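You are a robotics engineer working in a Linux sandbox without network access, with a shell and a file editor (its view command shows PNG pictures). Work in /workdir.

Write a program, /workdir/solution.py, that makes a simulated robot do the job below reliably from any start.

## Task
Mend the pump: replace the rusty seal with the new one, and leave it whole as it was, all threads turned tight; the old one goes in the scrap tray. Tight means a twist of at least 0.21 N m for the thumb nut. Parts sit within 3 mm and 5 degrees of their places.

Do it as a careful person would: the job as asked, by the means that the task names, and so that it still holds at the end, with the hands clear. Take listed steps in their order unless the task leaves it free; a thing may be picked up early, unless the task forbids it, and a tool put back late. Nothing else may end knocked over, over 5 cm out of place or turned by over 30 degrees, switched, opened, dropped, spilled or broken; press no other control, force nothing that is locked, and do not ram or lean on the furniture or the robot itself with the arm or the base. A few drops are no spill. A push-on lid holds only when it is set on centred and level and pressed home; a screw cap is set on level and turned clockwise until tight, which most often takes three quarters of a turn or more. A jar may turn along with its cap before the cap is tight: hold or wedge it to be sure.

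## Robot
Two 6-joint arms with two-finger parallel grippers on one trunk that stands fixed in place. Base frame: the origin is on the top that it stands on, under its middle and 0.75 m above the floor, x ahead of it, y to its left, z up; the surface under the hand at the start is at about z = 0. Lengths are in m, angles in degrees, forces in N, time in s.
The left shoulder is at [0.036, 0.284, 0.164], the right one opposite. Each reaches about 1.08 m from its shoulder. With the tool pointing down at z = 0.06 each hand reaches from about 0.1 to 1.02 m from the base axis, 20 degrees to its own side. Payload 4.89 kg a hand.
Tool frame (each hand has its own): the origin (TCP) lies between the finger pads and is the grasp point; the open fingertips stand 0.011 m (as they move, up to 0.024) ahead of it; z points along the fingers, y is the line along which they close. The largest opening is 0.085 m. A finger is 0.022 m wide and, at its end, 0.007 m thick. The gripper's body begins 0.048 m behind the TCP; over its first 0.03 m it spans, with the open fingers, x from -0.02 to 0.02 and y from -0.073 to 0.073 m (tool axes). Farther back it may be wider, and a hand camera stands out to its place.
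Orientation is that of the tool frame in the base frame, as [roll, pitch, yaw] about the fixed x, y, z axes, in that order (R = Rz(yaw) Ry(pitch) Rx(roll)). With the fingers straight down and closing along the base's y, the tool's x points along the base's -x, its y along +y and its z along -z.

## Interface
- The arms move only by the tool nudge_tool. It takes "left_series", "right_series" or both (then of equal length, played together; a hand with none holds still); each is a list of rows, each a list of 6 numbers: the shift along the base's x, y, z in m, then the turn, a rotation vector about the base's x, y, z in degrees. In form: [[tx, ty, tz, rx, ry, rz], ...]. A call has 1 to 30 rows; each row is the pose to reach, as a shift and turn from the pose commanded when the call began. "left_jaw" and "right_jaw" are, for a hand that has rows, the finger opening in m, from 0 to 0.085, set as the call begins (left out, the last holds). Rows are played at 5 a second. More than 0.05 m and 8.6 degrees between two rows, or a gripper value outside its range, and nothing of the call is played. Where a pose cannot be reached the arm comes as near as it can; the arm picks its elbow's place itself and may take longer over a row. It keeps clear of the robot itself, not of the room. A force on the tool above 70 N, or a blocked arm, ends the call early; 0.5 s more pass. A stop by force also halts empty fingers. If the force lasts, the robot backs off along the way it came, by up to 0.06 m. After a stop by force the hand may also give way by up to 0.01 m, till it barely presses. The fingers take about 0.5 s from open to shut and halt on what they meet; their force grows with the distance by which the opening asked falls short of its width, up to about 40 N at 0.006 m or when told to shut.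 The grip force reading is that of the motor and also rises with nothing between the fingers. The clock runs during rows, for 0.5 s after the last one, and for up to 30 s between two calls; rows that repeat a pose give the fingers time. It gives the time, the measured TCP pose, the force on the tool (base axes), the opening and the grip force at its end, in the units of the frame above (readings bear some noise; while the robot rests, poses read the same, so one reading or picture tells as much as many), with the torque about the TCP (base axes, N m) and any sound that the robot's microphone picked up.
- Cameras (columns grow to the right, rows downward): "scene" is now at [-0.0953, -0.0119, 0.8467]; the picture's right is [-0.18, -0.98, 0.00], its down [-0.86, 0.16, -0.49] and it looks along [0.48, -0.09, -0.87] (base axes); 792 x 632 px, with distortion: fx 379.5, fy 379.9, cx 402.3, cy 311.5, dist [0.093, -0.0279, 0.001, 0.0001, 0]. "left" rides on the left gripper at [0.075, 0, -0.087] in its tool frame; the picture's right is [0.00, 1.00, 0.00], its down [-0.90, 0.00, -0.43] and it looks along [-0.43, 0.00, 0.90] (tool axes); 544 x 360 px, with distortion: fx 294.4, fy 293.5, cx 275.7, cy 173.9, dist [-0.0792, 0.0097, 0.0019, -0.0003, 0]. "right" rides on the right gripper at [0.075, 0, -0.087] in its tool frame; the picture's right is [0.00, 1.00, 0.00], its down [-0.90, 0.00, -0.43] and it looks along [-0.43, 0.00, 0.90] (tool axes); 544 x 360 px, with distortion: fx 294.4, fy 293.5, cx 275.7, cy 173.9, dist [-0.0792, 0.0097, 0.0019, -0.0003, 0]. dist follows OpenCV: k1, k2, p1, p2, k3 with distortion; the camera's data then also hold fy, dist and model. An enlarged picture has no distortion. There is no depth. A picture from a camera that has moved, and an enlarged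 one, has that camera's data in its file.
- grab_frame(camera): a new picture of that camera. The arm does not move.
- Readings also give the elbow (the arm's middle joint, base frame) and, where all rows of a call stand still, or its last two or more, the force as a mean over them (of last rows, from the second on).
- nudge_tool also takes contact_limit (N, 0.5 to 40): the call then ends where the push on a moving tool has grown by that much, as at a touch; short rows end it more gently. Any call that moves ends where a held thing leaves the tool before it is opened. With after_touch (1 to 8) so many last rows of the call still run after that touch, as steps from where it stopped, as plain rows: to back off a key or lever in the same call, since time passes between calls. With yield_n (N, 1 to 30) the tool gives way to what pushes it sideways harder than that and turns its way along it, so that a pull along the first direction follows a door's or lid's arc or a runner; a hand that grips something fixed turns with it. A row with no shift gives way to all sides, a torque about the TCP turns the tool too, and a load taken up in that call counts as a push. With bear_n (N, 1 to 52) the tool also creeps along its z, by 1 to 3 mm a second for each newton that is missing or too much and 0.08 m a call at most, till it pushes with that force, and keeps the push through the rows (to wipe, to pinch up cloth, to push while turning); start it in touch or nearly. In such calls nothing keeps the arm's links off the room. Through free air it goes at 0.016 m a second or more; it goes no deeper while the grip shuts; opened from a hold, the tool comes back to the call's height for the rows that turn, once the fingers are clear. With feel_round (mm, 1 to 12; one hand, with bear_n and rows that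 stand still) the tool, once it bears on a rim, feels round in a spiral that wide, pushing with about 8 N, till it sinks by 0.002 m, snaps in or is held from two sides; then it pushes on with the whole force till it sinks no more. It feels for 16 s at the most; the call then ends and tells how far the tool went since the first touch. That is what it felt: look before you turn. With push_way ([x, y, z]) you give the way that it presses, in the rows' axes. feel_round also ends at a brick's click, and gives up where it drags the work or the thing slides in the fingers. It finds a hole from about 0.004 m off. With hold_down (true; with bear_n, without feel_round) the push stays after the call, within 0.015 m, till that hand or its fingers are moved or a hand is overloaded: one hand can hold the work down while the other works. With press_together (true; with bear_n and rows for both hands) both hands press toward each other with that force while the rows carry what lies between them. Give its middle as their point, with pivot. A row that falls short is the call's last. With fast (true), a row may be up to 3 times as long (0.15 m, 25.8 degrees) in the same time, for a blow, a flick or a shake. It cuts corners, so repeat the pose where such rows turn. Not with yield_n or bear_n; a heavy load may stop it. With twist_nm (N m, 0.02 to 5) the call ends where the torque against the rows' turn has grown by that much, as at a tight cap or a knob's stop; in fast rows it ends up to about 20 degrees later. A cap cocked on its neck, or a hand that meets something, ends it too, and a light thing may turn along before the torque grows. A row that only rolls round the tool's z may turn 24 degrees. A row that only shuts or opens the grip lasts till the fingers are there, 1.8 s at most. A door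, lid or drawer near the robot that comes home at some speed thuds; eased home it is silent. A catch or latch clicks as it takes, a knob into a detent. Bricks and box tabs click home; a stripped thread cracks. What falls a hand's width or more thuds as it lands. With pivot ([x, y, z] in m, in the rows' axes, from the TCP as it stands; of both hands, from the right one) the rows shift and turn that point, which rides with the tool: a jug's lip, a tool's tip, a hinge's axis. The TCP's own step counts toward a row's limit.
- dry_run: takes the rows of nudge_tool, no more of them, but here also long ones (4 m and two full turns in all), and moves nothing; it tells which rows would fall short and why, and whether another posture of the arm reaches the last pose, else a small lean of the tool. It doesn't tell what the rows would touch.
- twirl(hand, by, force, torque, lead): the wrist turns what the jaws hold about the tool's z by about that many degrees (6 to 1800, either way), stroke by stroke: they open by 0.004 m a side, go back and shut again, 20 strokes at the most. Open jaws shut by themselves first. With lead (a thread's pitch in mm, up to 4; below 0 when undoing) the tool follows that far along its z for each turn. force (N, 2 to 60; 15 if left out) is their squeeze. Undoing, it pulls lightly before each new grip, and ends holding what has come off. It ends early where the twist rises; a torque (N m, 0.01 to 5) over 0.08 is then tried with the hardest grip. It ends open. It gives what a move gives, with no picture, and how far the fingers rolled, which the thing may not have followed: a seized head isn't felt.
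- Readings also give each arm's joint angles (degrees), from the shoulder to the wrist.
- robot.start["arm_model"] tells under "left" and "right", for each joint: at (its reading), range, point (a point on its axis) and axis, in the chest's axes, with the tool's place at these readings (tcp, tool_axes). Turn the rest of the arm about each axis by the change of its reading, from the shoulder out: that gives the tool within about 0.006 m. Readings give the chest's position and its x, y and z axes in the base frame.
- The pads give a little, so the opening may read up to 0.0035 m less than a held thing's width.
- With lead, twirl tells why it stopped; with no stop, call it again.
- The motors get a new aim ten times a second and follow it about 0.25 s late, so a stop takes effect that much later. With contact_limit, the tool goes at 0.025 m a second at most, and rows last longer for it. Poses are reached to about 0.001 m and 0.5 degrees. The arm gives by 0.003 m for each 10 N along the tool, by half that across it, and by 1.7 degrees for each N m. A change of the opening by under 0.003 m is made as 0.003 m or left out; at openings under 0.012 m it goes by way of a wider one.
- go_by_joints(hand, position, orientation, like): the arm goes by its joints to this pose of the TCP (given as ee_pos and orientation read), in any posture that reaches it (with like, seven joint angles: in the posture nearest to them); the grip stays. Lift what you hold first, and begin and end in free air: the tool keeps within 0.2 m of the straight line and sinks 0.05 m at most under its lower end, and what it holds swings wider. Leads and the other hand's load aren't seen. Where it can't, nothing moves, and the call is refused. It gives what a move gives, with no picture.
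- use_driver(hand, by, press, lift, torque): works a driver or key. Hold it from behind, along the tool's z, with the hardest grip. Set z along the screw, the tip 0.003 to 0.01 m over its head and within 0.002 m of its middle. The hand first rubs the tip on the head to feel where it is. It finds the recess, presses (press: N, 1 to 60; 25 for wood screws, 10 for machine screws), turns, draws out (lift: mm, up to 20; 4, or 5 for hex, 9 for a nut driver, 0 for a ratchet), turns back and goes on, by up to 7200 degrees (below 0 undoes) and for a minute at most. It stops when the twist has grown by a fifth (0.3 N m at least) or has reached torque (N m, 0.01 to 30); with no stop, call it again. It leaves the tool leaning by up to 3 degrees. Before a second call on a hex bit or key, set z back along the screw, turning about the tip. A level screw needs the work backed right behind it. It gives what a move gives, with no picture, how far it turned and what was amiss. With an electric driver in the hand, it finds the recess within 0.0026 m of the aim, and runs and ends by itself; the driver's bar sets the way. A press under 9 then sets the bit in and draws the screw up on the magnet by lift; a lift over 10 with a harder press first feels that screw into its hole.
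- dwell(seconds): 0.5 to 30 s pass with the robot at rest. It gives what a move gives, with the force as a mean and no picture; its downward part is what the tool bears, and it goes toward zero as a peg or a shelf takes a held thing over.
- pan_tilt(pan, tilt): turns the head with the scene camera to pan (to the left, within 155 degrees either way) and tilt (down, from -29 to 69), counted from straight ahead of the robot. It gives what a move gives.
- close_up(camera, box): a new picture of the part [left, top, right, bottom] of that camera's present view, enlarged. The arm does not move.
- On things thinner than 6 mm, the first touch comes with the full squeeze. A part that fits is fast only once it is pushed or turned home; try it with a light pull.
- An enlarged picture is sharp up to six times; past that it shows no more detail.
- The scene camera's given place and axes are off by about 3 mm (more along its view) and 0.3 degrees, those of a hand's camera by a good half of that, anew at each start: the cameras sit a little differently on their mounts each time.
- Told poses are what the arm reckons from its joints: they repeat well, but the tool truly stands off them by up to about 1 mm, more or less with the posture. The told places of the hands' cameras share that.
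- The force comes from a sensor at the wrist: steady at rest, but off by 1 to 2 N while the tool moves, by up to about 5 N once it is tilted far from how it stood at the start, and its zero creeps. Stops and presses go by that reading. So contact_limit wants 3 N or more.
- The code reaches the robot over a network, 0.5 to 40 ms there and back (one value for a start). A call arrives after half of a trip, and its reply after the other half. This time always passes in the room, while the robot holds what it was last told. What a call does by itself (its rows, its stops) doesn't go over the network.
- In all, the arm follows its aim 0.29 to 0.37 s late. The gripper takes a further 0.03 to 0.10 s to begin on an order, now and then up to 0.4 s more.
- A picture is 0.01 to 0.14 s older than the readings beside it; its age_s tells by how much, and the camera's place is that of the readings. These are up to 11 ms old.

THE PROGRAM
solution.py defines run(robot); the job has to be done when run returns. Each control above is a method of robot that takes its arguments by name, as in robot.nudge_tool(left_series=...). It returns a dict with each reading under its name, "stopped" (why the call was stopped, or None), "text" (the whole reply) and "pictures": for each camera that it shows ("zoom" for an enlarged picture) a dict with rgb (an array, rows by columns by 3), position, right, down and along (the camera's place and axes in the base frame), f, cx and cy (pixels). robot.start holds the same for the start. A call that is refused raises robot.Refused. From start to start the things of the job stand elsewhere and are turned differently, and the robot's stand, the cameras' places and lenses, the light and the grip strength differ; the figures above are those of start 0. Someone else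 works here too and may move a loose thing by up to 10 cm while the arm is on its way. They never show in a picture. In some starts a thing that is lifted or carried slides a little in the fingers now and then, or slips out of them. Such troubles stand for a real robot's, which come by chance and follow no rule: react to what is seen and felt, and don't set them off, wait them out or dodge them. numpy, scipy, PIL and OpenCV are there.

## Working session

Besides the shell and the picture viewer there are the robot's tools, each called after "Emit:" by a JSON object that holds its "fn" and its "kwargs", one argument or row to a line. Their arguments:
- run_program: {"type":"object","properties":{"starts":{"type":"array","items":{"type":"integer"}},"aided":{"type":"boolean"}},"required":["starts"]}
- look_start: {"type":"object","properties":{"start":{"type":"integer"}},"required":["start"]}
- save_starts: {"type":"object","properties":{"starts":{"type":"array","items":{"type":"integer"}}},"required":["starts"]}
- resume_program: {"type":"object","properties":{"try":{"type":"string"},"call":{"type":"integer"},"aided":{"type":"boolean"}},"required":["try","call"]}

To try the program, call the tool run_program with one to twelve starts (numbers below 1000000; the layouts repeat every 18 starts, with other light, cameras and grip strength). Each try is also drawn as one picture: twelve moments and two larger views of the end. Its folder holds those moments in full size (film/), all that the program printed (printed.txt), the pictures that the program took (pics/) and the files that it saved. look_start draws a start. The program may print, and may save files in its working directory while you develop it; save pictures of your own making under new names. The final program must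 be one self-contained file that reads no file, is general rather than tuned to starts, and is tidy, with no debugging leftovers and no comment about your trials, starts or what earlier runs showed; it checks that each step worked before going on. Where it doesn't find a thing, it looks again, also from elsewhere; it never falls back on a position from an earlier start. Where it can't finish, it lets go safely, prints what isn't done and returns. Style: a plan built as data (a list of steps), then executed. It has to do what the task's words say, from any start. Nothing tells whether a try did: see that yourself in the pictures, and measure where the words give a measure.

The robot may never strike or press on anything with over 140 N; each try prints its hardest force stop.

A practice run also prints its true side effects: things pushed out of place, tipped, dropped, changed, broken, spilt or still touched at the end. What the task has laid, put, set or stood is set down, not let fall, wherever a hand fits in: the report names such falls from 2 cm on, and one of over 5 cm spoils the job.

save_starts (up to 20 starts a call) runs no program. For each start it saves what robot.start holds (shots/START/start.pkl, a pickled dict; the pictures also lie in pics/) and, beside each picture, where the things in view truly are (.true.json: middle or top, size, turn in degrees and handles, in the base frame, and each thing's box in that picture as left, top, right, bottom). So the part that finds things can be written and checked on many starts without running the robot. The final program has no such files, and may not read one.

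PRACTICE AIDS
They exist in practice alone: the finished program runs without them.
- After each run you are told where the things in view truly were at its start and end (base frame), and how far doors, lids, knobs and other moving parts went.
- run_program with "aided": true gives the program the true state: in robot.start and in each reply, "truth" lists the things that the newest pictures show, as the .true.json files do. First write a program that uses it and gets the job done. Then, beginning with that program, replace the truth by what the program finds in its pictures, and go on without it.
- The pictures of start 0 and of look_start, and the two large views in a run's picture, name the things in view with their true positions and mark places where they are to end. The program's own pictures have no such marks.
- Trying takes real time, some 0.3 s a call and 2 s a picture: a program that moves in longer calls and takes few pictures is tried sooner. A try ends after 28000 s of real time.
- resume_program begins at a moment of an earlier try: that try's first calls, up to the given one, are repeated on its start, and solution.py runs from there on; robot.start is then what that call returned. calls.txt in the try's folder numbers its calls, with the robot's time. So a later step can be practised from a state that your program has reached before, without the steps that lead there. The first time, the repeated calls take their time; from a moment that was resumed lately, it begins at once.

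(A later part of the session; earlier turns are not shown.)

```bash
cd /workdir; cat dev/p2_vision.py dev/p3_hand.py
```

```text
# ---------------------------------------------------------------- pictures

# Colours, as ranges of log(red / green), log(blue / green) and brightness.
COLOURS = {"teal": ((-1.2, -0.1, 20), (-0.25, 0.3, 150)),
           "blue": ((-1.5, 0.38, 25), (-0.2, 2.0, 255)),
           "brass": ((0.0, -4.0, 25), (0.6, -0.5, 255)),
           "red": ((0.7, -0.6, 25), (3.0, 0.3, 255)),
           "rust": ((0.31, -0.5, 35), (0.65, -0.12, 170)),
           "white": ((-0.09, -0.18, 70), (0.1, 0.1, 255)),
           "dark": ((-0.25, -0.3, 0), (0.25, 0.35, 62))}


class View:
    """A picture of a hand's camera. seat is the camera's told pose on the tool, mount its correction."""

    def __init__(self, picture, seat, mount, gap):
        self.image = cv2.GaussianBlur(np.asarray(picture["rgb"], np.float32), (0, 0), 0.9)
        self.focal = np.array([picture["f"], picture.get("fy", picture["f"])], float)
        self.middle = np.array([picture["cx"], picture["cy"]], float)
        self.dist = np.array(picture.get("dist", np.zeros(5)), float)
        axes = Rotation.from_matrix(np.array([picture[k] for k in ("right", "down", "along")], float).T)
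        told = Pose(np.array(picture["position"], float), axes.as_matrix())
        self.camera, self.tool, self.gap = told * mount, told * seat.inverse(), gap
        logs = np.log(self.image + 4)
        self.tints = np.dstack([logs[..., 0] - logs[..., 1], logs[..., 2] - logs[..., 1], self.image.mean(-1)])

    def mask(self, colour):
        return cv2.inRange(self.tints, *COLOURS[colour]).astype(np.float32) / 255

    def project(self, P):
        Q = (P - self.camera.p) @ self.camera.R
        x, y = np.moveaxis(np.clip(Q[..., :2] / np.maximum(Q[..., 2:], 1e-6), -1.6, 1.6), -1, 0)
        (k1, k2, p1, p2, k3), r2 = self.dist, x * x + y * y
        scale = 1 + r2 * (k1 + r2 * (k2 + r2 * k3))
        bent = np.stack([x * scale + 2 * p1 * x * y + p2 * (r2 + 2 * x * x),
                         y * scale + 2 * p2 * x * y + p1 * (r2 + 2 * y * y)], -1)
        return bent * self.focal + self.middle

    def sample(self, image, P):
        """The image's values where the points, in rows and columns, show in the picture."""
        u, v = np.moveaxis(self.project(P).astype(np.float32), -1, 0)
        return cv2.remap(image, u, v, cv2.INTER_LINEAR, borderMode=cv2.BORDER_REPLICATE)

    def pixel_size(self, p):
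        return float(np.linalg.norm(p - self.camera.p) / self.focal[0])

    def shows(self, P):
        """Which points lie within the picture and not behind a finger."""
        uv = self.project(P)
        seen = ((uv > 2) & (uv < np.array(self.image.shape[1::-1]) - 3)).all(-1)
        seen &= (P - self.camera.p) @ self.camera.R[:, 2] > 0.02
        local = self.tool.inverse()
        eye, Q = local.apply(self.camera.p), local.apply(P)
        for back in np.arange(0.0, 0.072, 0.004):
            t = (tip_reach(self.gap) - back - eye[2]) / np.maximum(Q[..., 2] - eye[2], 1e-6)
            x, y = np.abs(eye[0] + t * (Q[..., 0] - eye[0])), np.abs(eye[1] + t * (Q[..., 1] - eye[1]))
            half_width, inner, outer = ((0.012, self.gap / 2, self.gap / 2 + 0.009 + 0.45 * back) if back < 0.04
                                        else (0.022, self.gap / 2 * (0.09 - back) / 0.05, 0.085))
            seen &= ~((t < 1) & (x < half_width) & (y > inner) & (y < outer))
        return seen


# ---------------------------------------------------------------- round things and their edges

def behind(shape, P, eye, skin=0.0004):
    """Which points the shape hides from the eye; all in the shape's own frame."""
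    x, y, radius, bore, low, high = shape.T
    way = eye - P
    rise = np.where(np.abs(way[:, 2:]) < 1e-9, 1e-9, way[:, 2:])
    t0, t1 = np.sort(np.clip([(low + skin - P[:, 2:]) / rise, (high - skin - P[:, 2:]) / rise], 0, 1), 0)
    px, py, wx, wy = P[:, :1] - x, P[:, 1:2] - y, way[:, :1], way[:, 1:2]
    nearest = np.clip(-(px * wx + py * wy) / (wx * wx + wy * wy + 1e-12), t0, t1)
    r0, r1, r_least = (np.hypot(px + t * wx, py + t * wy) for t in (t0, t1, nearest))
    return ((t1 > t0) & (r_least < radius - skin) & (np.maximum(r0, r1) > np.where(bore > 0, bore + skin, 0))).any(1)


def outline(shape, eye, spacing=0.0022):
    """Points on the shape's edges as seen from the eye, and the edges' directions there."""
    circles = [(x, y, r, z) for x, y, *radii, low, high in shape for r in radii for z in (low, high) if r > 0]
    points, directions = [], []
    for x, y, r, z in (circle for circle in circles if circles.count(circle) == 1):
        out = heading(np.linspace(0, 360, int(2 * np.pi * r / spacing) + 8, endpoint=False))
        points.append(r * out + (x, y, z))
        directions.append(np.cross(UP, out))
    for x, y, radius, _, low, high in shape:
        centre = np.array([x, y, 0.0])
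        if gap_xy(eye, centre) > radius:
            flank = azimuth(eye - centre) + np.degrees(np.arccos(radius / gap_xy(eye, centre))) * np.array([-1, 1])
            for z in np.arange(low + spacing / 2, high, spacing):
                points.append(centre + radius * heading(flank) + z * UP)
                directions.append(np.array([UP, UP]))
    return np.concatenate(points), np.concatenate(directions)


def in_sight(view, P, bodies):
    """Which points show in the view, clear of the bodies, given as (shape, pose)."""
    seen = view.shows(P)
    for shape, pose in bodies:
        local = pose.inverse()
        seen[seen] = ~behind(shape, local.apply(P[seen]), local.apply(view.camera.p))
    return seen


def visible_edges(view, shape, pose, others=()):
    """The edge points that show in the view, and at each the direction across the edge."""
    points, directions = outline(shape, pose.inverse().apply(view.camera.p))
    P = pose.apply(points)
    across = np.cross(unit(P - view.camera.p), directions @ pose.R.T)
    seen = in_sight(view, P, [(shape, pose), *others]) & (np.linalg.norm(across, axis=1) > 0.25)
    return P[seen], unit(across[seen])


def contrast(a, b):
    """How unlike two colours are; a change of hue counts for more than one of brightness."""
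    d = a - b
    grey = d.mean(-1)
    return np.sqrt(grey ** 2 + 2.5 * ((d - grey[..., None]) ** 2).sum(-1))


def edge_offsets(view, P, across, reach):
    """How far from each point the picture has its edge, and how distinct that is, from 0 to 1."""
    pixel = view.pixel_size(P.mean(0))
    step = max(pixel / 2, reach / 12)
    s = np.arange(-int(max(reach, 1.5 * pixel) / step) - 3, int(max(reach, 1.5 * pixel) / step) + 4) * step
    colours = view.sample(view.image, P[:, None] + s[:, None] * across[:, None])
    slope = contrast(colours[:, 4:], colours[:, :-4]) / (colours.mean((1, 2))[:, None] + 25)
    s, rows = s[2:-2], np.arange(len(P))
    inner = slope[:, 1:-1]
    peaks = np.where((inner >= slope[:, :-2]) & (inner > slope[:, 2:]), inner, 0)
    best = np.argmax(np.sqrt(peaks) / (1 + (s[1:-1] / s[-1]) ** 2), 1)
    before, at, after = (slope[rows, best + k] for k in range(3))
    offset = s[best + 1] + step * np.clip(0.5 * (before - after) / np.minimum(before - 2 * at + after, -1e-9), -1, 1)
    return offset, np.clip((peaks[rows, best] - 0.025) / 0.06, 0, 1)


@dataclass
class Fit:
    """Where a shape's edges agree best with the pictures, and how many of them do."""
    pose: Pose
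    matched: float
    count: int
    mount: Pose = None

    @property
    def share(self):
        return self.matched / max(self.count, 30)


def fit_edges(views, shape, pose, slack, others=(), axes=np.eye(3), reaches=(2, 1.2, 0.7, 0.5, 0.4), mount_slack=(0, 0)):
    """Move the shape till its edges lie on those in the views.

    slack is how far it may be expected to be off, as a shift (m) and a turn (degrees) along and about
    the axes. With mount_slack (m, degrees) the camera's seat on the hand is corrected as well.
    """
    sigma = np.r_[slack[:3], np.radians(slack[3:]), [mount_slack[0]] * 3, [np.radians(mount_slack[1])] * 3]
    total, mount, lift = np.zeros(12), Pose(np.zeros(3)), shape[:, 4:].mean() * UP
    for reach in np.array(reaches) / 1000:
        pivot, rows, offsets, weights, matched, count = pose.apply(lift), [], [], [], 0.0, 0
        for view in views:
            P, N = visible_edges(view, shape, pose, others)
            if len(P) < 5:
                continue
            offset, distinct = edge_offsets(view, P, N, reach)
            tolerance = max(reach / 2, 0.7 * view.pixel_size(pivot))
            eye = view.camera
            rows.append(np.hstack([N @ axes, np.cross(P - pivot, N) @ axes, -N @ eye.R, -np.cross(P - eye.p, N) @ eye.R]))
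            offsets.append(offset)
            weights.append(distinct / tolerance ** 2)
            matched += float((distinct * np.exp(-0.5 * (offset / (1.5 * tolerance)) ** 2)).sum())
            count += len(P)
        if not rows:
            break
        J, offset, weight = np.vstack(rows) * sigma, np.concatenate(offsets), np.concatenate(weights)
        step = np.zeros(12)
        for _ in range(4):
            w = 0.3 * weight / (1 + weight * (offset - J @ step) ** 2)
            step = np.linalg.solve(J.T @ (J * w[:, None]) + np.eye(12), J.T @ (w * offset) - total)
        total += step
        shift, spin, eye_shift, eye_spin = (step * sigma).reshape(4, 3)
        rotation = turn(np.degrees(axes @ spin))
        pose = Pose(pivot + axes @ shift + rotation @ (pose.p - pivot), rotation @ pose.R)
        if any(mount_slack):
            change = Pose(eye_shift, turn(np.degrees(eye_spin)))
            mount = mount * change
            for view in views:
                view.camera = view.camera * change
    return Fit(pose, matched, count, mount)


def edge_scores(views, shape, pose, shifts, blur, others=()):
    """For each shift of the shape, how well its edges agree with the views, to within the blur."""
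    scores = np.zeros(len(shifts))
    for view in views:
        P, N = visible_edges(view, shape, pose, others)
        if len(P):
            image = cv2.GaussianBlur(view.image, (0, 0), max(0.5 * blur / view.pixel_size(pose.p), 0.3))
            a, b = (view.sample(image, shifts[:, None] + P + side * 0.7 * blur * N) for side in (-1, 1))
            scores += np.tanh(contrast(a, b) / (0.3 * (a + b).mean(-1) / 2 + 8)).sum(1)
    return scores


def grid(radius, step, first=np.array([1.0, 0, 0]), second=np.array([0, 1.0, 0])):
    """Points of a square grid that lie within the radius."""
    s = np.arange(-int(radius / step), int(radius / step) + 1) * step
    points = (s[:, None, None] * first + s[None, :, None] * second).reshape(-1, 3)
    return points[np.linalg.norm(points, axis=1) <= radius]


def patch(x0, x1, y0, y1, step=0.003):
    """Points that fill a level rectangle."""
    x, y = np.meshgrid(np.arange(x0, x1, step) + step / 2, np.arange(y0, y1, step) + step / 2, indexing="ij")
    return np.stack([x, y, np.zeros_like(x)], -1)


def annulus(inner, outer):
    points = grid(outer, (outer - inner) / 5)
    return points[np.linalg.norm(points, axis=1) >= inner]


# ---------------------------------------------------------------- finding things by their colours

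def blocked(P, eye, solids, margin=0.004):
    """Which points lie in a solid or behind one, as seen from the eye."""
    rise = np.r_[np.arange(0.0, 0.06, 0.008), np.arange(0.06, 0.3, 0.02)]
    Q = P[:, None] + np.minimum(rise / (eye[2] - P[:, 2:]), 0.8)[..., None] * (eye - P)[:, None]
    return np.any([(distance(Q) < margin).any(1) for distance in solids], 0)


class Chart:
    """Views laid flat on a level grid."""

    def __init__(self, views, bounds, step):
        self.views, self.step, self.cells = views, step, patch(*bounds, step)

    def layer(self, colour, z, known=()):
        """The share of the views that show the colour at each cell, leaving out what known solids hide."""
        P = self.cells + z * UP
        total, count = np.zeros(P.shape[:2], np.float32), np.zeros(P.shape[:2], np.float32)
        for view in self.views:
            seen, mask = view.shows(P), view.sample(view.mask(colour), P)
            if known:
                near = seen & (cv2.dilate(total + mask, np.ones((3, 3))) > 0)
                seen[near] = ~blocked(P[near], view.camera.p, known)
            total, count = total + mask * seen, count + seen
        return total / np.maximum(count, 1)

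    def bare(self):
        """The cells at which some view shows the bare bench: the commonest tint around the robot."""
        bare = np.zeros(self.cells.shape[:2], bool)
        for view in self.views:
            seen, tints = view.shows(self.cells), view.sample(view.tints, self.cells)
            usual = np.median(tints[seen & (np.abs(self.cells[..., 0] - 0.3) < 0.25)], 0)
            bare |= seen & (np.abs(tints - usual)[..., :2] < (0.06, 0.085)).all(-1) & (tints[..., 2] > 0.55 * usual[2])
        return cv2.medianBlur(bare.astype(np.uint8), 3) > 0

    def match(self, marks, yaws=(0.0,)):
        """How well a pattern fits at each cell, and at which yaw. A mark is (layer, points, weight)."""
        scores = np.zeros((len(yaws), *self.cells.shape[:2]), np.float32)
        for score, yaw in zip(scores, yaws):
            for layer, points, weight in marks:
                cells = np.rint(points.reshape(-1, 3) @ turn(yaw * UP).T / self.step).astype(int)[:, :2]
                half = np.abs(cells).max(0)
                kernel = np.zeros(2 * half + 1, np.float32)
                np.add.at(kernel, tuple((cells + half).T), weight / len(cells))
                score += cv2.filter2D(layer, -1, kernel, borderType=cv2.BORDER_CONSTANT)
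        return scores.max(0), np.asarray(yaws)[scores.argmax(0)]

    def best(self, marks, yaws=(0.0,), allowed=True):
        """The pose at which a pattern fits best, and its score."""
        scores, yaws = self.match(marks, yaws)
        cell = np.unravel_index(np.argmax(np.where(allowed, scores, -np.inf)), scores.shape)
        return standing(self.cells[cell], yaws[cell]), float(scores[cell])


# ---------------------------------------------------------------- a hand and its camera

ROLL_LIMIT = 168.0


class Hand:
    """One arm with its gripper. It keeps track of the pose that it was last told to hold."""

    def __init__(self, robot, side):
        self.robot, self.side = robot, side
        self.shape = ArmShape(robot.start, side)
        self.read(robot.start)
        self.aim = self.pose

    def read(self, reply):
        def reading(name):
            return np.array(reply[f"{self.side}_{name}"], float)
        self.pose = Pose(reading("ee_pos"), Rotation.from_euler("xyz", reading("orientation"), degrees=True).as_matrix())
        self.force, self.torque, self.gap = reading("ft_force"), reading("ft_torque"), float(reading("finger_gap"))
        self.stopped = reply.get("stopped")
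        if any(key.startswith(f"{self.side} hand out of reach") for key in reply):
            self.stopped = self.stopped or "a pose was out of reach"

    @property
    def roll(self):
        return self.shape.roll(self.aim)

    def row(self, pose):
        return np.r_[pose.p - self.aim.p, turn_between(self.aim.R, pose.R)]

    def series(self, rows):
        return {f"{self.side}_series": np.round(rows, 6).tolist()}

    def reaches(self, poses):
        """Whether the arm can go over to the first of these poses and on through the others."""
        poses = self.line(Pose(at_height(self.aim.p, max(self.aim.p[2], poses[0].p[2])), self.aim.R), poses[0], 0.1) + poses
        rows = [np.zeros(6)]
        for k in np.unique(np.linspace(0, len(poses) - 1, 30).round().astype(int)):
            row = self.row(poses[k])
            other_way = row - np.r_[0, 0, 0, 360 * unit(row[3:])]
            rows.append(min(row, other_way, key=lambda row: np.linalg.norm(row - rows[-1])))
        return f"{self.side} hand would fall short" not in self.robot.dry_run(**self.series(rows[1:]))

    def play(self, rows, jaw=None, **options):
        """Play one call's rows; returns why it stopped early, or None."""
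        if jaw is not None:
            options[f"{self.side}_jaw"] = float(jaw)
        self.read(self.robot.nudge_tool(**self.series(rows), **options))
        shift, rotation = rows[-1][:3], rows[-1][3:]
        if not self.stopped:
            self.aim = Pose(self.aim.p + shift, turn(rotation) @ self.aim.R)
        elif "on the row's line" in self.stopped:
            self.aim = self.aim.shifted(unit(shift) * ((self.pose.p - self.aim.p) @ unit(shift)))
        else:
            self.aim = self.pose
        return self.stopped

    def settle(self):
        """In free air the readings scatter about the aim, so they show where it really lies."""
        error = 0.3 * self.row(self.pose)
        self.aim = Pose(self.aim.p + error[:3], turn(error[3:]) @ self.aim.R)

    def line(self, start, goal, step=0.04):
        """Poses along the straight way, with the wrist rolling the way that keeps it within its range."""
        z0, z1 = start.R[:, 2], goal.R[:, 2]
        roll0, roll1 = self.shape.roll(start), self.shape.roll(goal)
        count = int(np.ceil(max(np.linalg.norm(goal.p - start.p) / step, abs(roll1 - roll0) / 8.0, 1)))
        while True:
            poses = [self.shape.rolled(start.p + t * (goal.p - start.p), unit(z0 + t * (z1 - z0)),
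                                       roll0 + t * (roll1 - roll0)) for t in np.arange(1, count + 1) / count]
            if max(np.linalg.norm(turn_between(a.R, b.R)) for a, b in zip([start] + poses, poses)) < 8.4:
                return poses
            count += 1 + count // 8

    def move(self, goal, jaw=None, step=0.04, rest=1, **options):
        """Go straight to the goal, by that step a row, and rest there for so many rows."""
        poses = self.line(self.aim, goal, step) + [goal] * rest
        while poses:
            rows = [self.row(poses.pop(0))]
            while poses and len(rows) < 30 and np.linalg.norm(self.row(poses[0])[3:]) < 165:
                rows.append(self.row(poses.pop(0)))
            if self.play(rows, jaw, **options):
                break
            jaw = None
        return self.stopped

    def spin(self, angle, jaw, lead=0.0, rate=23.0, **options):
        """Set the jaw, then roll about the tool's z while going along it by lead for each turn."""
        z, count = self.aim.R[:, 2], max(int(np.ceil(abs(angle) / rate)), 1)
        return self.play([np.r_[z * lead / 360, z] * angle * k / count for k in range(count + 1)], jaw, **options)

    def set_jaw(self, jaw):
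        return self.play([np.zeros(6)], jaw)


class Eye:
    """The camera on a hand."""

    def __init__(self, hand):
        self.hand, self.mount = hand, Pose(np.zeros(3))
        self.lens = View(hand.robot.start["pictures"][hand.side], self.mount, self.mount, 0.0)
        self.seat = hand.pose.inverse() * self.lens.camera

    def look(self, centre=None, radius=None):
        """A picture, enlarged about a ball if one is given."""
        robot, side = self.hand.robot, self.hand.side
        if centre is None:
            picture = robot.grab_frame(camera=side)["pictures"][side]
        else:
            self.lens.camera = self.hand.pose * self.seat
            frame = np.array(self.lens.image.shape[1::-1])
            size = frame * np.clip(2 * radius / self.lens.pixel_size(centre) / frame[1], 0.3, 0.95)
            corner = np.clip(self.lens.project(centre) - size / 2, 0, frame - size)
            picture = robot.close_up(camera=side, box=np.r_[corner, corner + size].astype(int).tolist())["pictures"]["zoom"]
        return View(picture, self.seat, self.mount, self.hand.gap)
```

```bash
cd /workdir; cat dev/p4_bench.py
```

```text
# ---------------------------------------------------------------- the pump and its parts

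STUDS = 0.062 * heading(np.array([0.0, 120.0, 240.0]))
STUD_TOP, PITCH, THREAD = 0.1785, 0.00125, 0.0075
TRAY_FLOOR = 0.004
SEATED, RESTING, HELD, LOST = "seated", "resting", "held", "lost"


def at_studs(*ring):
    return [(*(1000 * stud[:2]), *ring) for stud in STUDS]


HOUSING = rings_mm((0, 0, 53.9, 43.4, 147, 154), (0, 0, 53.9, 36.9, 125, 147), (0, 0, 5, 0, 125, 164),
                   *at_studs(10, 0, 140, 154), *at_studs(4, 0, 154, 178.5))
RING_SHIFT = np.array([[1, 0, 0, 0, 0, 0], [0, 1, 0, 0, 0, 0], [0, 0, 0, 0, 1, 1]])
MOTOR = rings_mm((0, 0, 53.9, 0, 110, 125), (0, 0, 64, 0, 0, 110))


@dataclass(eq=False)
class Part:
    """A loose part. Its frame has its origin in the middle of its foot, with z along its axis."""
    name: str
    shape: np.ndarray
    colours: tuple          # one for each ring
    seat: Pose              # its place in the pump
    handle: int             # the ring by which it is taken
    tips: float             # how near its foot the fingertips may come
    symmetry: float = 0.0   # the turn after which it looks the same; 0 if it is round
    threaded: bool = False
    state: str = SEATED
    pose: Pose = None

    @property
    def width(self):
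        return 2 * self.shape[self.handle, 2]

    @property
    def jaw(self):
        """The opening with which the fingers come to it and leave it."""
        return self.width + 0.014

    @property
    def radius(self):
        return float((np.hypot(self.shape[:, 0], self.shape[:, 1]) + self.shape[:, 2]).max())

    @property
    def height(self):
        return float(self.shape[:, 5].max())

    @property
    def middle(self):
        """The middle of its bulk, in its own frame."""
        return np.average(self.shape[:, 4:].mean(1), weights=self.shape[:, 2] ** 2) * UP

    @property
    def centre(self):
        return self.pose.apply(self.middle)

    def lowest(self, pose):
        return float(pose.apply(outline(self.shape, UP)[0])[:, 2].min())

    def colour_share(self, views, pose, others):
        """How much of its surface, at that pose, shows the right colour in the views."""
        out, hits = heading(np.arange(0.0, 360.0, 15.0)), [[0.0]]
        for (x, y, radius, bore, low, high), colour in zip(self.shape, self.colours):
            if colour == "dark":
                continue
            bands = [(radius, (low + high) / 2)] + [(0.65 * radius + 0.35 * bore, z) for z in (low, high)]
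            skin = pose.apply(np.concatenate([r * out + (x, y, z) for r, z in bands]))
            for view in views:
                hits.append(view.sample(view.mask(colour), skin[None])[0][in_sight(view, skin, [(self.shape, pose), *others])])
        return float(np.concatenate(hits).mean())


def make_parts():
    seal = rings_mm((0, 0, 12.65, 6, 0, 4), (0, 0, 12.9, 6, 4, 12))
    nut = rings_mm((0, 0, 9, 4.4, 0, 5), (0, 0, 13.65, 4.4, 5, 15.7))
    cover = rings_mm((0, 0, 53.8, 20, 0, 7), (0, 0, 24.9, 10.95, 7, 25.7), (0, 0, 15.9, 10.95, 25.7, 44),
                     *at_studs(9.95, 4.65, 0, 7))
    parts = [Part("rusty seal", seal, ("dark", "rust"), standing(0.125 * UP), 1, 0.0035),
             Part("new seal", seal, ("dark", "blue"), standing(0.125 * UP), 1, 0.0035, state=LOST),
             Part("impeller", rings_mm((0, 0, 34.75, 5.65, 0, 2.8), (0, 0, 11.8, 5.65, 2.8, 19.6)),
                  ("brass", "brass"), standing(0.137 * UP), 1, 0.011),
             Part("shaft cap", rings_mm((0, 0, 9.8, 5, 0, 10), (0, 0, 9.8, 0, 10, 13.8)),
                  ("red", "red"), standing(0.157 * UP), 1, 0.003),
             Part("diffuser", rings_mm((0, 0, 40.9, 14, 0, 6.3), (0, 0, 18.8, 14, 6.3, 21.8)),
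                  ("white", "white"), standing(0.147 * UP), 1, 0.01),
             Part("cover", cover, ("teal", "teal", "brass") + ("teal",) * 3, standing(0.154 * UP), 2, 0.0295, 120.0)]
    parts += [Part(f"nut {k + 1}", nut, ("brass", "brass"), standing(stud + 0.161 * UP), 1, 0.004, threaded=True)
              for k, stud in enumerate(STUDS)]
    return {part.name: part for part in parts}


# ---------------------------------------------------------------- what is known of the bench

BENCH_BOUNDS = (-0.2, 0.8, -0.7, 0.7)
HANDY = np.array([0.37, -0.1, 0.0])     # around here the right hand moves most freely


class Bench:
    """Where the things on the bench are, as the pictures have shown it."""

    def __init__(self):
        self.parts = make_parts()
        self.pump = self.tray = self.cells = self.room = None
        self.fixtures, self.backdrop = list(MAST), []

    def bodies(self, but=None):
        """The pump and the parts that are known to rest somewhere, each as (shape, pose)."""
        if self.pump is None:
            return []
        return [(HOUSING, self.pump), (MOTOR, self.pump)] + [
            (part.shape, part.pose) for part in self.parts.values() if part is not but and part.state in (SEATED, RESTING)]

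    def obstacles(self):
        solids = self.fixtures + self.backdrop + [solid_rings(*body) for body in self.bodies()]
        if self.pump is not None:
            solids += [solid_box(self.pump, (-0.072, -0.03, 0.04), (0, 0.03, 0.11)),
                       solid_box(self.pump, (0, -0.088, 0.12), (0.036, -0.04, 0.152))]
        return solids + ([solid_tray(self.tray)] if self.tray is not None else [])

    def place_pump(self, pose):
        self.pump = pose
        for part in self.parts.values():
            if part.state == SEATED:
                part.pose = pose * part.seat

    def find_pump(self, views):
        """Find the closed pump by its cover, its inlet, its nuts and its spout."""
        chart = Chart(views, BENCH_BOUNDS, 0.004)
        pose, score = chart.best([(chart.layer("teal", 0.161), annulus(0.028, 0.05), 0.3),
                                  (chart.layer("brass", 0.198), annulus(0.011, 0.016), 0.25),
                                  (chart.layer("brass", 0.177), STUDS[:, None] + grid(0.012, 0.003), 0.25),
                                  (chart.layer("brass", 0.14), patch(0.005, 0.03, -0.085, -0.06), 0.2)],
                                 np.arange(0.0, 360.0, 4.0))
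        if score > 0.5:
            self.place_pump(pose)
        return score > 0.5

    def fit_pump(self, views, slack, reaches, twists=(0.0,), others=(), mount_slack=(0, 0)):
        """Bring the pump's place up to date by its housing, cover and nuts. None if it is not there."""
        outer = [part for part in self.parts.values() if part.state == SEATED and (part.symmetry or part.threaded)]
        shape = np.vstack([HOUSING] + [part.shape + part.seat.p @ RING_SHIFT for part in outer])
        hiding = [body for body in self.bodies()[1:] if all(body[1] is not part.pose for part in outer)] + list(others)
        fit = max((fit_edges(views, shape, self.pump * standing(np.zeros(3), twist), (slack, slack, 0, 0, 0, 1000 * slack),
                             hiding, reaches=reaches, mount_slack=mount_slack) for twist in twists), key=lambda fit: fit.share)
        if fit.share < 0.3:
            return None
        self.place_pump(fit.pose)
        return fit

    def find_tray(self, views, others=()):
        """Find the tray; where it is known already, only if the views show enough of its surroundings."""
        chart, self.tray, before = Chart(views, BENCH_BOUNDS, 0.004), None, self.tray
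        brass = chart.layer("brass", 0.015, self.obstacles() + list(others))
        rim = patch(-0.08, 0.08, -0.07, 0.07)
        rim = rim[(np.abs(rim[..., :2]) > (0.068, 0.058)).any(-1)]
        pose, score = chart.best([(brass, patch(-0.057, 0.057, -0.047, 0.047), 1), (brass, rim, -1)], np.arange(0.0, 180.0, 4.0))
        self.tray = pose if score > 0.55 else before
        return score > 0.55

    def chart_room(self, views):
        """Chart the bare bench, the wall behind it and the leaflet that stands before the wall."""
        chart = Chart(views, BENCH_BOUNDS, 0.004)
        bare, white = chart.bare(), chart.layer("white", 0.0)
        self.cells = chart.cells
        self.room = chart.step * cv2.distanceTransform(np.pad(bare, 1).astype(np.uint8), cv2.DIST_L2, 5)[1:-1, 1:-1]
        wall = chart.cells[bare.sum(1) * chart.step > 0.15, 0, 0].max()
        self.backdrop = [lambda P: wall - P[..., 0]]
        bare, edge, beyond = bare.astype(np.float32), patch(0, 0.03, 0, 0.42), patch(0, 0.03, -0.05, 0)
        leaflet, score = chart.best([(white - bare, edge, 1), (bare, edge - (0.03, 0, 0), 1), (bare - white, beyond, 0.3),
                                     (bare, beyond + (0, 0.05, 0), -0.3)],
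                                    np.arange(-60.0, 61.0, 3.0), chart.cells[..., 0] < wall - 0.12)
        if score > 1.3:
            self.backdrop.append(solid_easel(leaflet))

    def rule_out(self, p):
        self.room = np.minimum(self.room, np.linalg.norm(self.cells - at_height(p, 0), axis=-1) - 0.04)

    def free_spots(self, part, count=16):
        """Places to set a part down, apart from each other, the handiest first."""
        cells = self.cells[::2, ::2][self.room[::2, ::2] > part.radius + 0.03]
        cells = cells[np.min([solid(cells + 0.005 * UP) for solid in self.obstacles()], 0) > part.radius + 0.04]
        spots = []
        for cell in cells[np.argsort(np.linalg.norm(cells - HANDY, axis=1))]:
            if len(spots) < count and all(gap_xy(cell, spot) > 0.04 for spot in spots):
                spots.append(cell)
        return spots

    def sightings(self, part, views, count=3):
        """Places on the bench or in the pump at which the views show a patch like the part, best first."""
        x, y, _ = self.pump.p
        levels = [(BENCH_BOUNDS, 0.01)] + [((x - 0.08, x + 0.08, y - 0.08, y + 0.08), z) for z in (0.134, 0.15, 0.168, 0.186)]
        found, known = [], self.obstacles()
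        for bounds, z in levels:
            chart = Chart(views, bounds, 0.003)
            layer = sum(chart.layer(colour, z, known) * (0.35 if colour == "dark" else 1) for colour in set(part.colours))
            scores, _ = chart.match([(layer, grid(0.9 * part.radius, 0.002), 1),
                                     (layer, annulus(part.radius + 0.009, part.radius + 0.02), -1.5)])
            peaks = (scores > 0.12) & (scores == cv2.dilate(scores, np.ones((15, 15))))
            found += [(score, cell + z * UP) for score, cell in zip(scores[peaks], chart.cells[peaks])]
        best = []
        for _, place in sorted(found, key=lambda item: -item[0]):
            if len(best) < count and all(np.linalg.norm(place - other) > 0.04 for other in best):
                best.append(place)
        return best

    def confirm(self, part, views, slack=(0.002, 0.002, 0, 0, 0, 3.0), colour=0.4):
        """Whether the views show the part about where it is thought to be; if so its pose is corrected."""
        others = self.bodies(but=part)
        fit = fit_edges(views, part.shape, part.pose, slack, others, reaches=(3, 2, 1.2, 0.7, 0.5, 0.4))
        if fit.share < 0.35 or part.colour_share(views, fit.pose, others) < colour:
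            return False
        part.pose = fit.pose
        return True

    def make_out(self, part, views, place):
        """Work out how the part lies, if it is near that place, from views on several sides of it."""
        reach = 0.012 + 0.4 * part.radius
        points = place + np.concatenate([grid(reach, reach / 8) + z * UP for z in np.arange(-0.02, 0.0201, 0.002)])
        points, votes = points[points[:, 2] > 0.004], 0.0
        for view in views:
            mask = np.sum([view.mask(colour) for colour in set(part.colours) - {"dark"}], 0)
            votes += view.sample(cv2.GaussianBlur(mask, (0, 0), 0.6 * part.radius / view.pixel_size(place)), points[None])[0]
        centre, others = points[np.argmax(votes)], self.bodies(but=part)
        attitudes = [turn(yaw * UP) for yaw in np.arange(0.0, part.symmetry or 1, 20.0)]
        for tilt, count in ((30, 6), (90, 12), (135, 6), (180, 1)):
            attitudes += [turn(tilt * heading(360.0 * k / count)) for k in range(count)]
        first = 3 + 80 * part.radius
        fits = [fit_edges(views, part.shape, Pose(centre - R @ part.middle, R), (0.005,) * 3 + (12.0,) * 3, others,
                          reaches=np.geomspace(first, 0.6, 7)) for R in attitudes]
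        fits = [fit for fit in fits if part.lowest(fit.pose) > -0.003]
        if not fits:
            return False
        pose = max(fits, key=lambda fit: fit.matched + fit.count * (
            0.5 * part.colour_share(views, fit.pose, others) - 0.8)).pose
        if pose.tilt < 12 and abs(pose.p[2]) < 0.003:
            pose = Pose(at_height(pose.p, 0.0), swing(pose.R[:, 2], UP) @ pose.R)
        part.pose = pose
        return self.confirm(part, views)

    def is_home(self, part):
        """Whether the part was last seen in its place in the pump."""
        error = (self.pump * part.seat).inverse() * part.pose
        return gap_xy(error.p, (0, 0)) < 0.0022 and abs(error.p[2]) < 0.0016 and error.tilt < 3.5

    def on_stud(self, nut):
        """Whether the nut is on one of the studs; if so, that stud becomes its own."""
        for other in self.parts.values():
            error = (self.pump * other.seat).inverse() * nut.pose
            if other.threaded and gap_xy(error.p, (0, 0)) < 0.003 and abs(error.p[2]) < 0.012 and error.tilt < 12:
                nut.seat, other.seat = other.seat, nut.seat
                return True
        return False

    def in_tray(self, part):
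        return bool((np.abs(self.tray.inverse().apply(part.centre)) < (0.055, 0.045, 0.025)).all())
```

```bash
cd /workdir; sed -n 1,420p dev/p5_job.py
```

```text
# ---------------------------------------------------------------- the work

HOME_YAW = 180.0                        # the camera faces the robot unless there is a reason for another way
LEAN_RANGE = (-55.0, 35.0)              # how far the tool can lean at the bench, away from its camera and towards it
LOOKOUTS = [(0.25, -0.03, 0.43), (0.2, 0.2, 0.43), (0.3, -0.25, 0.43), (0.42, 0.05, 0.43)]
TWISTS = (0.0, -4.0, 4.0, -8.0, 8.0)     # by so much the pump may be turned from where it is thought to stand
TIGHT = 0.3                             # N m


class Mechanic:
    """Does the steps of the job with the right hand. Each step can be begun again after a mishap."""

    def __init__(self, robot):
        self.left, self.hand = Hand(robot, "left"), Hand(robot, "right")
        self.eye, self.bench = Eye(self.hand), Bench()
        self.held, self.grip = None, None   # the part in the fingers, and its pose in the tool's frame

    # ---- getting about

    def check(self, stop_expected=False):
        """After a move: is the part still in the fingers, and did the move run to its end?"""
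        if self.held and self.hand.gap < 0.6 * self.held.width:
            part = self.let_go(LOST)
            raise Trouble(f"the {part.name} slipped out of the fingers")
        if self.hand.stopped and not stop_expected:
            raise Trouble(f"the arm stopped ({self.hand.stopped})")

    def go(self, goal, **options):
        self.hand.move(goal, **options)
        self.check()
        self.hand.settle()

    def feel(self, goal, force, step=0.002):
        """Go slowly towards the goal until something pushes back with that force; says whether it did."""
        touched = self.hand.move(goal, step=step, rest=0, contact_limit=force)
        self.check(stop_expected=True)
        return bool(touched)

    def room(self, poses, gap, load=None):
        return self.hand.shape.clearance(poses, gap, self.bench.obstacles(), load)

    def route(self, goal, gap):
        """The corners of the lowest clear way to the goal: up, across and down."""
        hand, load = self.hand, None
        if self.held:
            load = np.r_[self.grip.apply(self.held.middle), np.hypot(self.held.radius, self.held.height / 2)][None]
        for need in (0.02, 0.008):
            for detour in ([], [hand.shape.rolled(np.array(LOOKOUTS[0]), -UP, 0.0)]):
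                for z in np.arange(max(hand.aim.p[2], goal.p[2]), 0.52, 0.025):
                    corners = [Pose(at_height(pose.p, z), pose.R) for pose in (hand.aim, *detour, goal)]
                    way = corners[:1] + [pose for a, b in zip(corners, corners[1:]) for pose in hand.line(a, b, 0.02)]
                    if self.room([pose.shifted(-0.01 * UP) for pose in way], gap, load).min() > need and hand.reaches(way):
                        return corners + [goal]
        raise Trouble("there is no clear way for the arm")

    def travel(self, goal, jaw=None):
        for corner in self.route(goal, max(self.hand.gap, jaw or 0)):
            if np.abs(self.hand.row(corner) * (1000, 1000, 1000, 1, 1, 1)).max() > 0.5:
                self.go(corner, jaw=jaw if corner is goal else None)
        if jaw is not None and abs(self.hand.gap - jaw) > 0.002:
            self.hand.set_jaw(jaw)

    def choose(self, options, gap, away):
        """Of (cost, tool pose) options, the cheapest that the arm can come down to by way of away(pose).

        Little room on the way adds to the cost.
        """
        queue = [(cost, k, pose, None) for k, (cost, pose) in enumerate(options)
                 if abs(self.hand.shape.roll(pose)) < ROLL_LIMIT - 5]
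        heapq.heapify(queue)
        while queue:
            cost, k, pose, way = heapq.heappop(queue)
            if way is None:
                way = [away(pose).shifted(z * UP) for z in (0.2, 0.15, 0.1, 0.05, 0)] + self.hand.line(away(pose), pose, 0.02)
                room = self.room(way, gap).min()
                if room > 0.006:
                    heapq.heappush(queue, (cost + 400 * max(0.02 - room, 0), k, pose, way))
            elif self.hand.reaches(way):
                return pose
        raise Trouble("the hand cannot get there")

    # ---- looking

    def look_from(self, poses, centre=None, radius=None):
        """Pictures from those of the poses that the arm can get to."""
        views = []
        for pose in poses:
            if self.room([pose], 0.085)[0] > 0.01 and self.hand.reaches([pose]):
                self.travel(pose, jaw=None if self.held else 0.085)
                views.append(self.eye.look(centre, radius))
        return views

    def poses_around(self, p, yaws=(20, 110, 200, 290)):
        """Upright poses at p with the camera facing those ways, in the order that suits the wrist."""
        shape, p = self.hand.shape, np.array(p, float)
        rolls = sorted(np.clip(shape.roll(Pose(p, tool_down(yaw))), -ROLL_LIMIT, ROLL_LIMIT) for yaw in yaws)
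        if self.hand.roll > (rolls[0] + rolls[-1]) / 2:
            rolls.reverse()
        return [shape.rolled(p, -UP, roll) for roll in rolls]

    def look_at_pump(self, height, yaws):
        p = self.bench.pump.p
        return self.look_from(self.poses_around(p + height * UP, yaws), p + 0.16 * UP, 0.075)

    def check_pump(self, part=None):
        """Look into the pump from two sides to bring its place up to date, and to see that a part just fitted sits right."""
        bench, facing = self.bench, HOME_YAW
        if part:
            part.state, part.pose = SEATED, bench.pump * part.seat
            facing = azimuth(part.pose.p - bench.pump.p) if part.seat.p[:2].any() else facing
        views = self.look_at_pump(0.225, (facing - 65, facing + 65))
        found = bench.fit_pump(views, 0.002, (4, 2, 1.2, 0.7, 0.5, 0.4), TWISTS)
        if part and not (found and bench.confirm(part, views, (0.001, 0.001, 0.002, 2.0, 2.0, 1.0)) and bench.is_home(part)):
            part.state = LOST
            raise Trouble(f"the {part.name} does not sit in its place")
        bench.place_pump(bench.pump)

    def examine(self, part, place):
        """Look at that place from three sides to see whether the part is there and how it lies."""
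        views = []
        for side in (180.0, 300.0, 60.0):
            options = [(abs(aside) / 5 + abs(lean - 20) / 4 + 80 * back, Pose(place, tool_down(side + aside, lean)).backed(back))
                       for aside in (0, -25, 25, -50, 50) for lean in (20, 0, -15) for back in (0.11, 0.17, 0.24, 0.31)]
            try:
                pose = self.choose(options, 0.085, lambda pose: pose.shifted(0.01 * UP))
            except Trouble:
                continue
            views += self.look_from([pose], place, part.radius + 0.03)
        return len(views) > 1 and self.bench.make_out(part, views, place)

    def search(self, part):
        """Find a part: first around the place where it was last seen, then all over the bench."""
        stations = [np.array(lookout) for lookout in LOOKOUTS]
        if part.pose is not None:
            stations.insert(0, at_height(part.pose.p, 0.3))
        for station in stations:
            views = self.look_from(self.poses_around(station))
            if any(self.examine(part, place) for place in self.bench.sightings(part, views)):
                part.state = RESTING
                return
        raise Trouble(f"the {part.name} was not found")

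    def check_grip(self):
        """Look at the part in the fingers, in which it may have slid, and note how it sits."""
        part, tool = self.held, self.hand.pose
        view = self.eye.look((tool * self.grip).apply(part.middle + 0.01 * UP), max(part.radius, 0.05) + 0.015)
        pose, axes = view.tool * self.grip, view.tool.R
        steady = fit_edges([view], part.shape, pose, (0.0003, 0.0002, 0.0002, 0.2, 0.4, 0.4), axes=axes, reaches=(1.2, 0.7, 0.5, 0.4))
        shifts = grid(0.009, 0.001, axes[:, 0], axes[:, 2])
        pose = pose.shifted(shifts[np.argmax(edge_scores([view], part.shape, pose, shifts, 0.001))])
        slid = fit_edges([view], part.shape, pose, (0.002, 0.0003, 0.002, 0.3, 2.0, 1.0), axes=axes)
        self.grip = view.tool.inverse() * (slid if slid.share > steady.share + 0.08 else steady).pose
        return view

    # ---- taking and leaving

    def grasps(self, part):
        """Ways to take the part as (cost, tool pose); the best ones let the hand set it down upright."""
        axis, handle = part.pose.R[:, 2], part.shape[part.handle, 4:].mean()
        anchor = part.pose.apply(handle * UP)
        headroom = anchor[2] - part.lowest(part.pose) - 0.002
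        level = unit(np.cross(UP if part.pose.tilt > 10 else heading(HOME_YAW), axis))
        for clock in np.arange(0.0, 360.0, 15.0):
            y = turn(clock * axis) @ level
            for pitch in np.arange(-170.0, 181.0, 10.0):
                z = turn(pitch * y) @ -axis
                x = np.cross(y, z)
                if z[2] < -0.55 and abs(y[2]) < 0.65:
                    depth = min(handle - part.tips, (headroom - 0.011 * abs(x[2])) / -z[2])
                    tilt_left = abs(pitch + np.clip(-pitch, *LEAN_RANGE))
                    cost = tilt_left + 0.4 * abs(pitch) + 0.01 * abs(wrap(azimuth(x) - HOME_YAW))
                    if depth > -0.002:
                        yield cost, Pose(anchor, np.stack([x, y, z], 1)).backed(tip_reach(part.width) - depth)

    def best_grasp(self, part):
        return self.choose(self.grasps(part), part.jaw, lambda pose: pose.backed(0.1))

    def close_in(self, part, grasp):
        """Bring the open fingers about the part, looking on the way whether it is still there."""
        hold = part.pose.inverse() * grasp
        self.travel(grasp.backed(0.1), jaw=part.jaw)
        for back in (0.1, 0.04, 0.0):
            goal = (part.pose * hold).backed(back)
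            if back == 0.04:
                self.go(goal)
            blocked_way = back == 0 and self.feel(goal, 6, step=0.004)
            if blocked_way or not self.bench.confirm(part, [self.eye.look(part.centre, part.radius + 0.015)]):
                part.state = LOST
                self.go(grasp.backed(0.1))
                raise Trouble(f"the {part.name} is not where it was")
        if np.linalg.norm((part.pose * hold).p - self.hand.aim.p) > 0.001:
            self.go(part.pose * hold)

    def grasp(self, part):
        """Shut the fingers on the part and note how it sits in them."""
        self.hand.set_jaw(0.0)
        view = self.eye.look(part.centre, part.radius + 0.015)
        if not self.bench.confirm(part, [view]) or abs(self.hand.gap + 0.001 - part.width) > 0.004:
            part.state = LOST
            self.hand.set_jaw(part.jaw)
            self.go(self.hand.aim.backed(0.06))
            raise Trouble(f"the fingers did not get hold of the {part.name}")
        self.held, self.grip, part.state = part, view.tool.inverse() * part.pose, HELD

    def let_go(self, state):
        part, self.held = self.held, None
        part.pose, part.state = self.hand.pose * self.grip, state
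        return part

    def release(self, state):
        """Open the fingers and draw the hand back."""
        part = self.let_go(state)
        self.hand.set_jaw(part.jaw)
        self.go(self.hand.aim.backed(0.06), step=0.015)
        return part

    def lift(self):
        if self.feel(self.hand.aim.backed(0.05), 15, step=0.005):
            raise Trouble(f"the {self.release(LOST).name} is stuck")

    def take(self, part):
        """Get the part into the fingers and off its support."""
        if self.held is not part:
            if part.state == LOST:
                self.search(part)
            self.close_in(part, self.best_grasp(part))
            self.grasp(part)
            self.lift()

    @property
    def pitch(self):
        """The lean of the tool at which the part in the fingers stands upright."""
        return float(np.degrees(np.arctan2(-self.grip.R[0, 2], -self.grip.R[2, 2])))

    def take_square(self, part):
        """Take the part from straight above; one that lies or is badly placed is first stood on a free spot."""
        for _ in range(6):
            self.take(part)
            if self.grip.tilt > 175:
                return
            self.set_down(self.bench.free_spots(part))
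        raise Trouble(f"the {part.name} could not be stood upright")

    def set_down(self, spots, leans=(0,)):
        """Set the held part down on the first of the spots that suits, as nearly upright as the hand can."""
        part, hand, options = self.held, self.hand, []
        lean = np.clip(self.pitch, *LEAN_RANGE)
        for extra in leans:
            for yaw in np.arange(-180.0, 180.0, 20.0):
                tool = Pose(np.zeros(3), tool_down(HOME_YAW + yaw, lean + extra))
                balls = gripper_balls(part.jaw)
                lowest = min(part.lowest(tool * self.grip), (tool.apply(balls[:, :3])[:, 2] - balls[:, 3]).min() - 0.0015)
                offset = at_height((tool * self.grip).apply(part.middle), lowest)
                options += [(0.5 * k + 0.02 * abs(yaw) + 0.3 * abs(extra), tool.shifted(spot - offset)) for k, spot in enumerate(spots)]
        goal = self.choose(options, part.jaw, lambda pose: pose.shifted(0.05 * UP))
        self.travel(goal.shifted(0.05 * UP))
        before = self.grip
        self.check_grip()
        goal = goal.shifted(max((goal * before).p[2] - (goal * self.grip).p[2], 0) * UP)
        if self.feel(goal.shifted(0.01 * UP), 5, step=0.005):
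            self.go(goal.shifted(0.06 * UP))
            self.bench.rule_out(hand.pose.p)
            raise Trouble(f"something is in the way of the {part.name}")
        self.feel(goal.shifted(-0.012 * UP), 4)
        self.release(RESTING)
        if part.pose.tilt < 30:
            part.pose = Pose(at_height(part.pose.p, spots[0][2]), swing(part.pose.R[:, 2], UP) @ part.pose.R)
        seen = self.bench.confirm(part, [self.eye.look(part.centre, part.radius + 0.015)])
        if not (seen and part.pose.tilt < 30 or self.examine(part, part.centre)):
            part.state = LOST

    def insert(self, part, rise=0.0, slack=0.002):
        """Lower the held part into its place, till it rests within the slack of that much above it."""
        hand, bench = self.hand, self.bench

        def tool_at(spin):
            return (bench.pump * part.seat * standing(rise * UP, spin)) * self.grip.inverse()

        spins = np.arange(-180.0, 180.0, 15.0) if not part.symmetry else np.array([0.0, -1, 1]) * part.symmetry
        hover = (STUD_TOP + 0.012 - part.seat.p[2] - rise) * UP
        options = [(0.02 * abs(spin), tool_at(spin)) for spin in spins]
        chosen = self.choose(options, part.jaw, lambda pose: pose.shifted(hover))
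        spin = next(spin for spin, (_, pose) in zip(spins, options) if pose is chosen)
        for aside in [np.zeros(3)] * 2 + list(0.001 * heading(np.arange(0.0, 360.0, 90.0))):
            self.travel(tool_at(spin).shifted(hover))
            view = self.check_grip()
            bench.fit_pump([view], 0.0003, (1.2, 0.7, 0.5, 0.4), others=[(part.shape, view.tool * self.grip)])
            goal = tool_at(spin).shifted(aside)
            self.go(goal.shifted(hover - 0.006 * UP))
            self.feel(goal.shifted(-0.008 * UP), 8)
            if hand.pose.p[2] - goal.p[2] < slack:
                return
            self.go(goal.shifted(hover), step=0.01)
        self.set_down(bench.free_spots(part))
        raise Trouble(f"the {part.name} does not go into its place")

    def over_stud(self, nut, roll):
        """The tool's pose for turning a nut where it now sits on its stud."""
        stud = (self.bench.pump * nut.seat).p
        return self.hand.shape.rolled(at_height(stud, nut.pose.p[2] + nut.tips + tip_reach(nut.width)), -UP, roll)

    def stroke(self, nut, angle, **options):
        """Grip the nut and turn it clockwise by that angle, following its thread as far as its seat."""
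        roll, lead = self.hand.roll, PITCH if angle < 0 or nut.pose.p[2] > nut.seat.p[2] else 0.0
        self.hand.spin(angle, 0.0, lead, **options)
        nut.pose = nut.pose.shifted(-lead * (self.hand.roll - roll) / 360 * UP)

    # ---- the steps of the plan

    def clear_view(self):
        """Swing the idle left arm aside."""
        self.left.move(self.left.shape.rolled(np.array([0.2, 0.9, 0.45]), -UP, 60.0))
        self.bench.fixtures += self.left.shape.solids(self.left.pose, self.left.gap)

    def survey(self):
        """Find the pump, the tray and the new seal, and true the camera's seat against the pump."""
        bench, views = self.bench, []
        for lookout in LOOKOUTS:
            views += self.look_from(self.poses_around(lookout))
            if bench.find_pump(views) and bench.find_tray(views):
                break
        else:
            raise Trouble("the pump or the scrap tray was not found")
        bench.chart_room(views)
        bench.fit_pump(views, 0.004, (8, 6, 4, 3, 2))
        close = self.look_at_pump(0.3, (0, 120, 240)) + self.look_at_pump(0.225, (60, 180, 300))
        for reaches in ((5, 4, 3, 2, 1.2), (2, 1.2, 0.7, 0.5, 0.4)):
            fit = bench.fit_pump(close + views, 0.003, reaches, mount_slack=(0.002, 0.2))
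            if not fit:
                raise Trouble("the pump could not be made out")
            self.eye.mount = self.eye.mount * fit.mount
            bench.fit_pump(close, 0.002, (4, 2, 1.2, 0.7, 0.5, 0.4), TWISTS)
        seal = bench.parts["new seal"]
        for place in bench.sightings(seal, views):
            seal.pose = standing(at_height(place, 0.0))
            if bench.confirm(seal, views, colour=0.15):
                seal.state = RESTING
                return
        seal.pose = None
        self.search(seal)

    def unscrew(self, nut):
        hand = self.hand
        if nut.state == LOST:
            self.search(nut)
        if self.held is not nut and self.bench.on_stud(nut):
            self.close_in(nut, self.over_stud(nut, ROLL_LIMIT))
            nut.state, top = RESTING, nut.seat.p[2] + THREAD
            for _ in range(12):
                self.stroke(nut, -ROLL_LIMIT - hand.roll)
                if nut.pose.p[2] > top - 0.0008 and self.comes_off():
                    break
                hand.set_jaw(nut.width + 0.009)
                hand.spin(ROLL_LIMIT - hand.roll, None)
            else:
                raise Trouble(f"{nut.name} does not come off")
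            self.held, nut.state = nut, HELD
            self.grip = hand.aim.inverse() * standing(hand.aim.p - (nut.tips + tip_reach(nut.width)) * UP)
            self.lift()
        self.lay_aside(nut)

    def comes_off(self, pull=0.0024):
        """Pull lightly at what is in the fingers; if it stays fast the hand goes back."""
        hand = self.hand
        hand.play([np.zeros(6)] * 2)
        start, force = hand.aim, hand.force[2]
        hand.move(start.shifted(pull * UP), rest=2)
        if force - hand.force[2] < 3.5:
            return True
        hand.move(start, rest=0)
        return False

    def lay_aside(self, part):
        self.take(part)
        self.set_down(self.bench.free_spots(part))
        self.check_pump()

    def pull_off(self, cap):
        hand = self.hand
        if cap.state == SEATED:
            self.close_in(cap, self.best_grasp(cap))
            self.grasp(cap)
            start, force = hand.aim, hand.force[2]
            for pull in np.arange(0.003, 0.0161, 0.001):
                hand.move(start.shifted(pull * UP), rest=2)
                self.check()
                if force - hand.force[2] < 4 or hand.pose.p[2] > start.p[2] + 0.003:
                    break
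            if force - hand.force[2] >= 4:
                self.go(start, step=0.002)
                self.release(SEATED)
                raise Trouble("the shaft cap does not come off")
            self.lift()
        self.lay_aside(cap)

    def look_for_tray(self):
        bench = self.bench
        views = self.look_from(self.poses_around(at_height(bench.tray.p, 0.3), (HOME_YAW - 90, HOME_YAW)))
        if not bench.find_tray(views):
            for lookout in LOOKOUTS:
                if bench.find_tray(self.look_from(self.poses_around(lookout))):
                    return
            raise Trouble("the scrap tray was not found")

    def scrap(self, seal):
        bench = self.bench
        self.look_for_tray()
        self.take(seal)
        spots = sorted(grid(0.023, 0.015), key=np.linalg.norm)
        self.set_down(list(bench.tray.apply(np.array(spots) + TRAY_FLOOR * UP)), leans=(0, -15, 15, -30, 30))
        self.look_for_tray()
        if seal.state == LOST or not bench.in_tray(seal):
            raise Trouble("the rusty seal is not in the tray")
        self.check_pump()

    def fit(self, part):
        self.take_square(part)
        self.insert(part)
```

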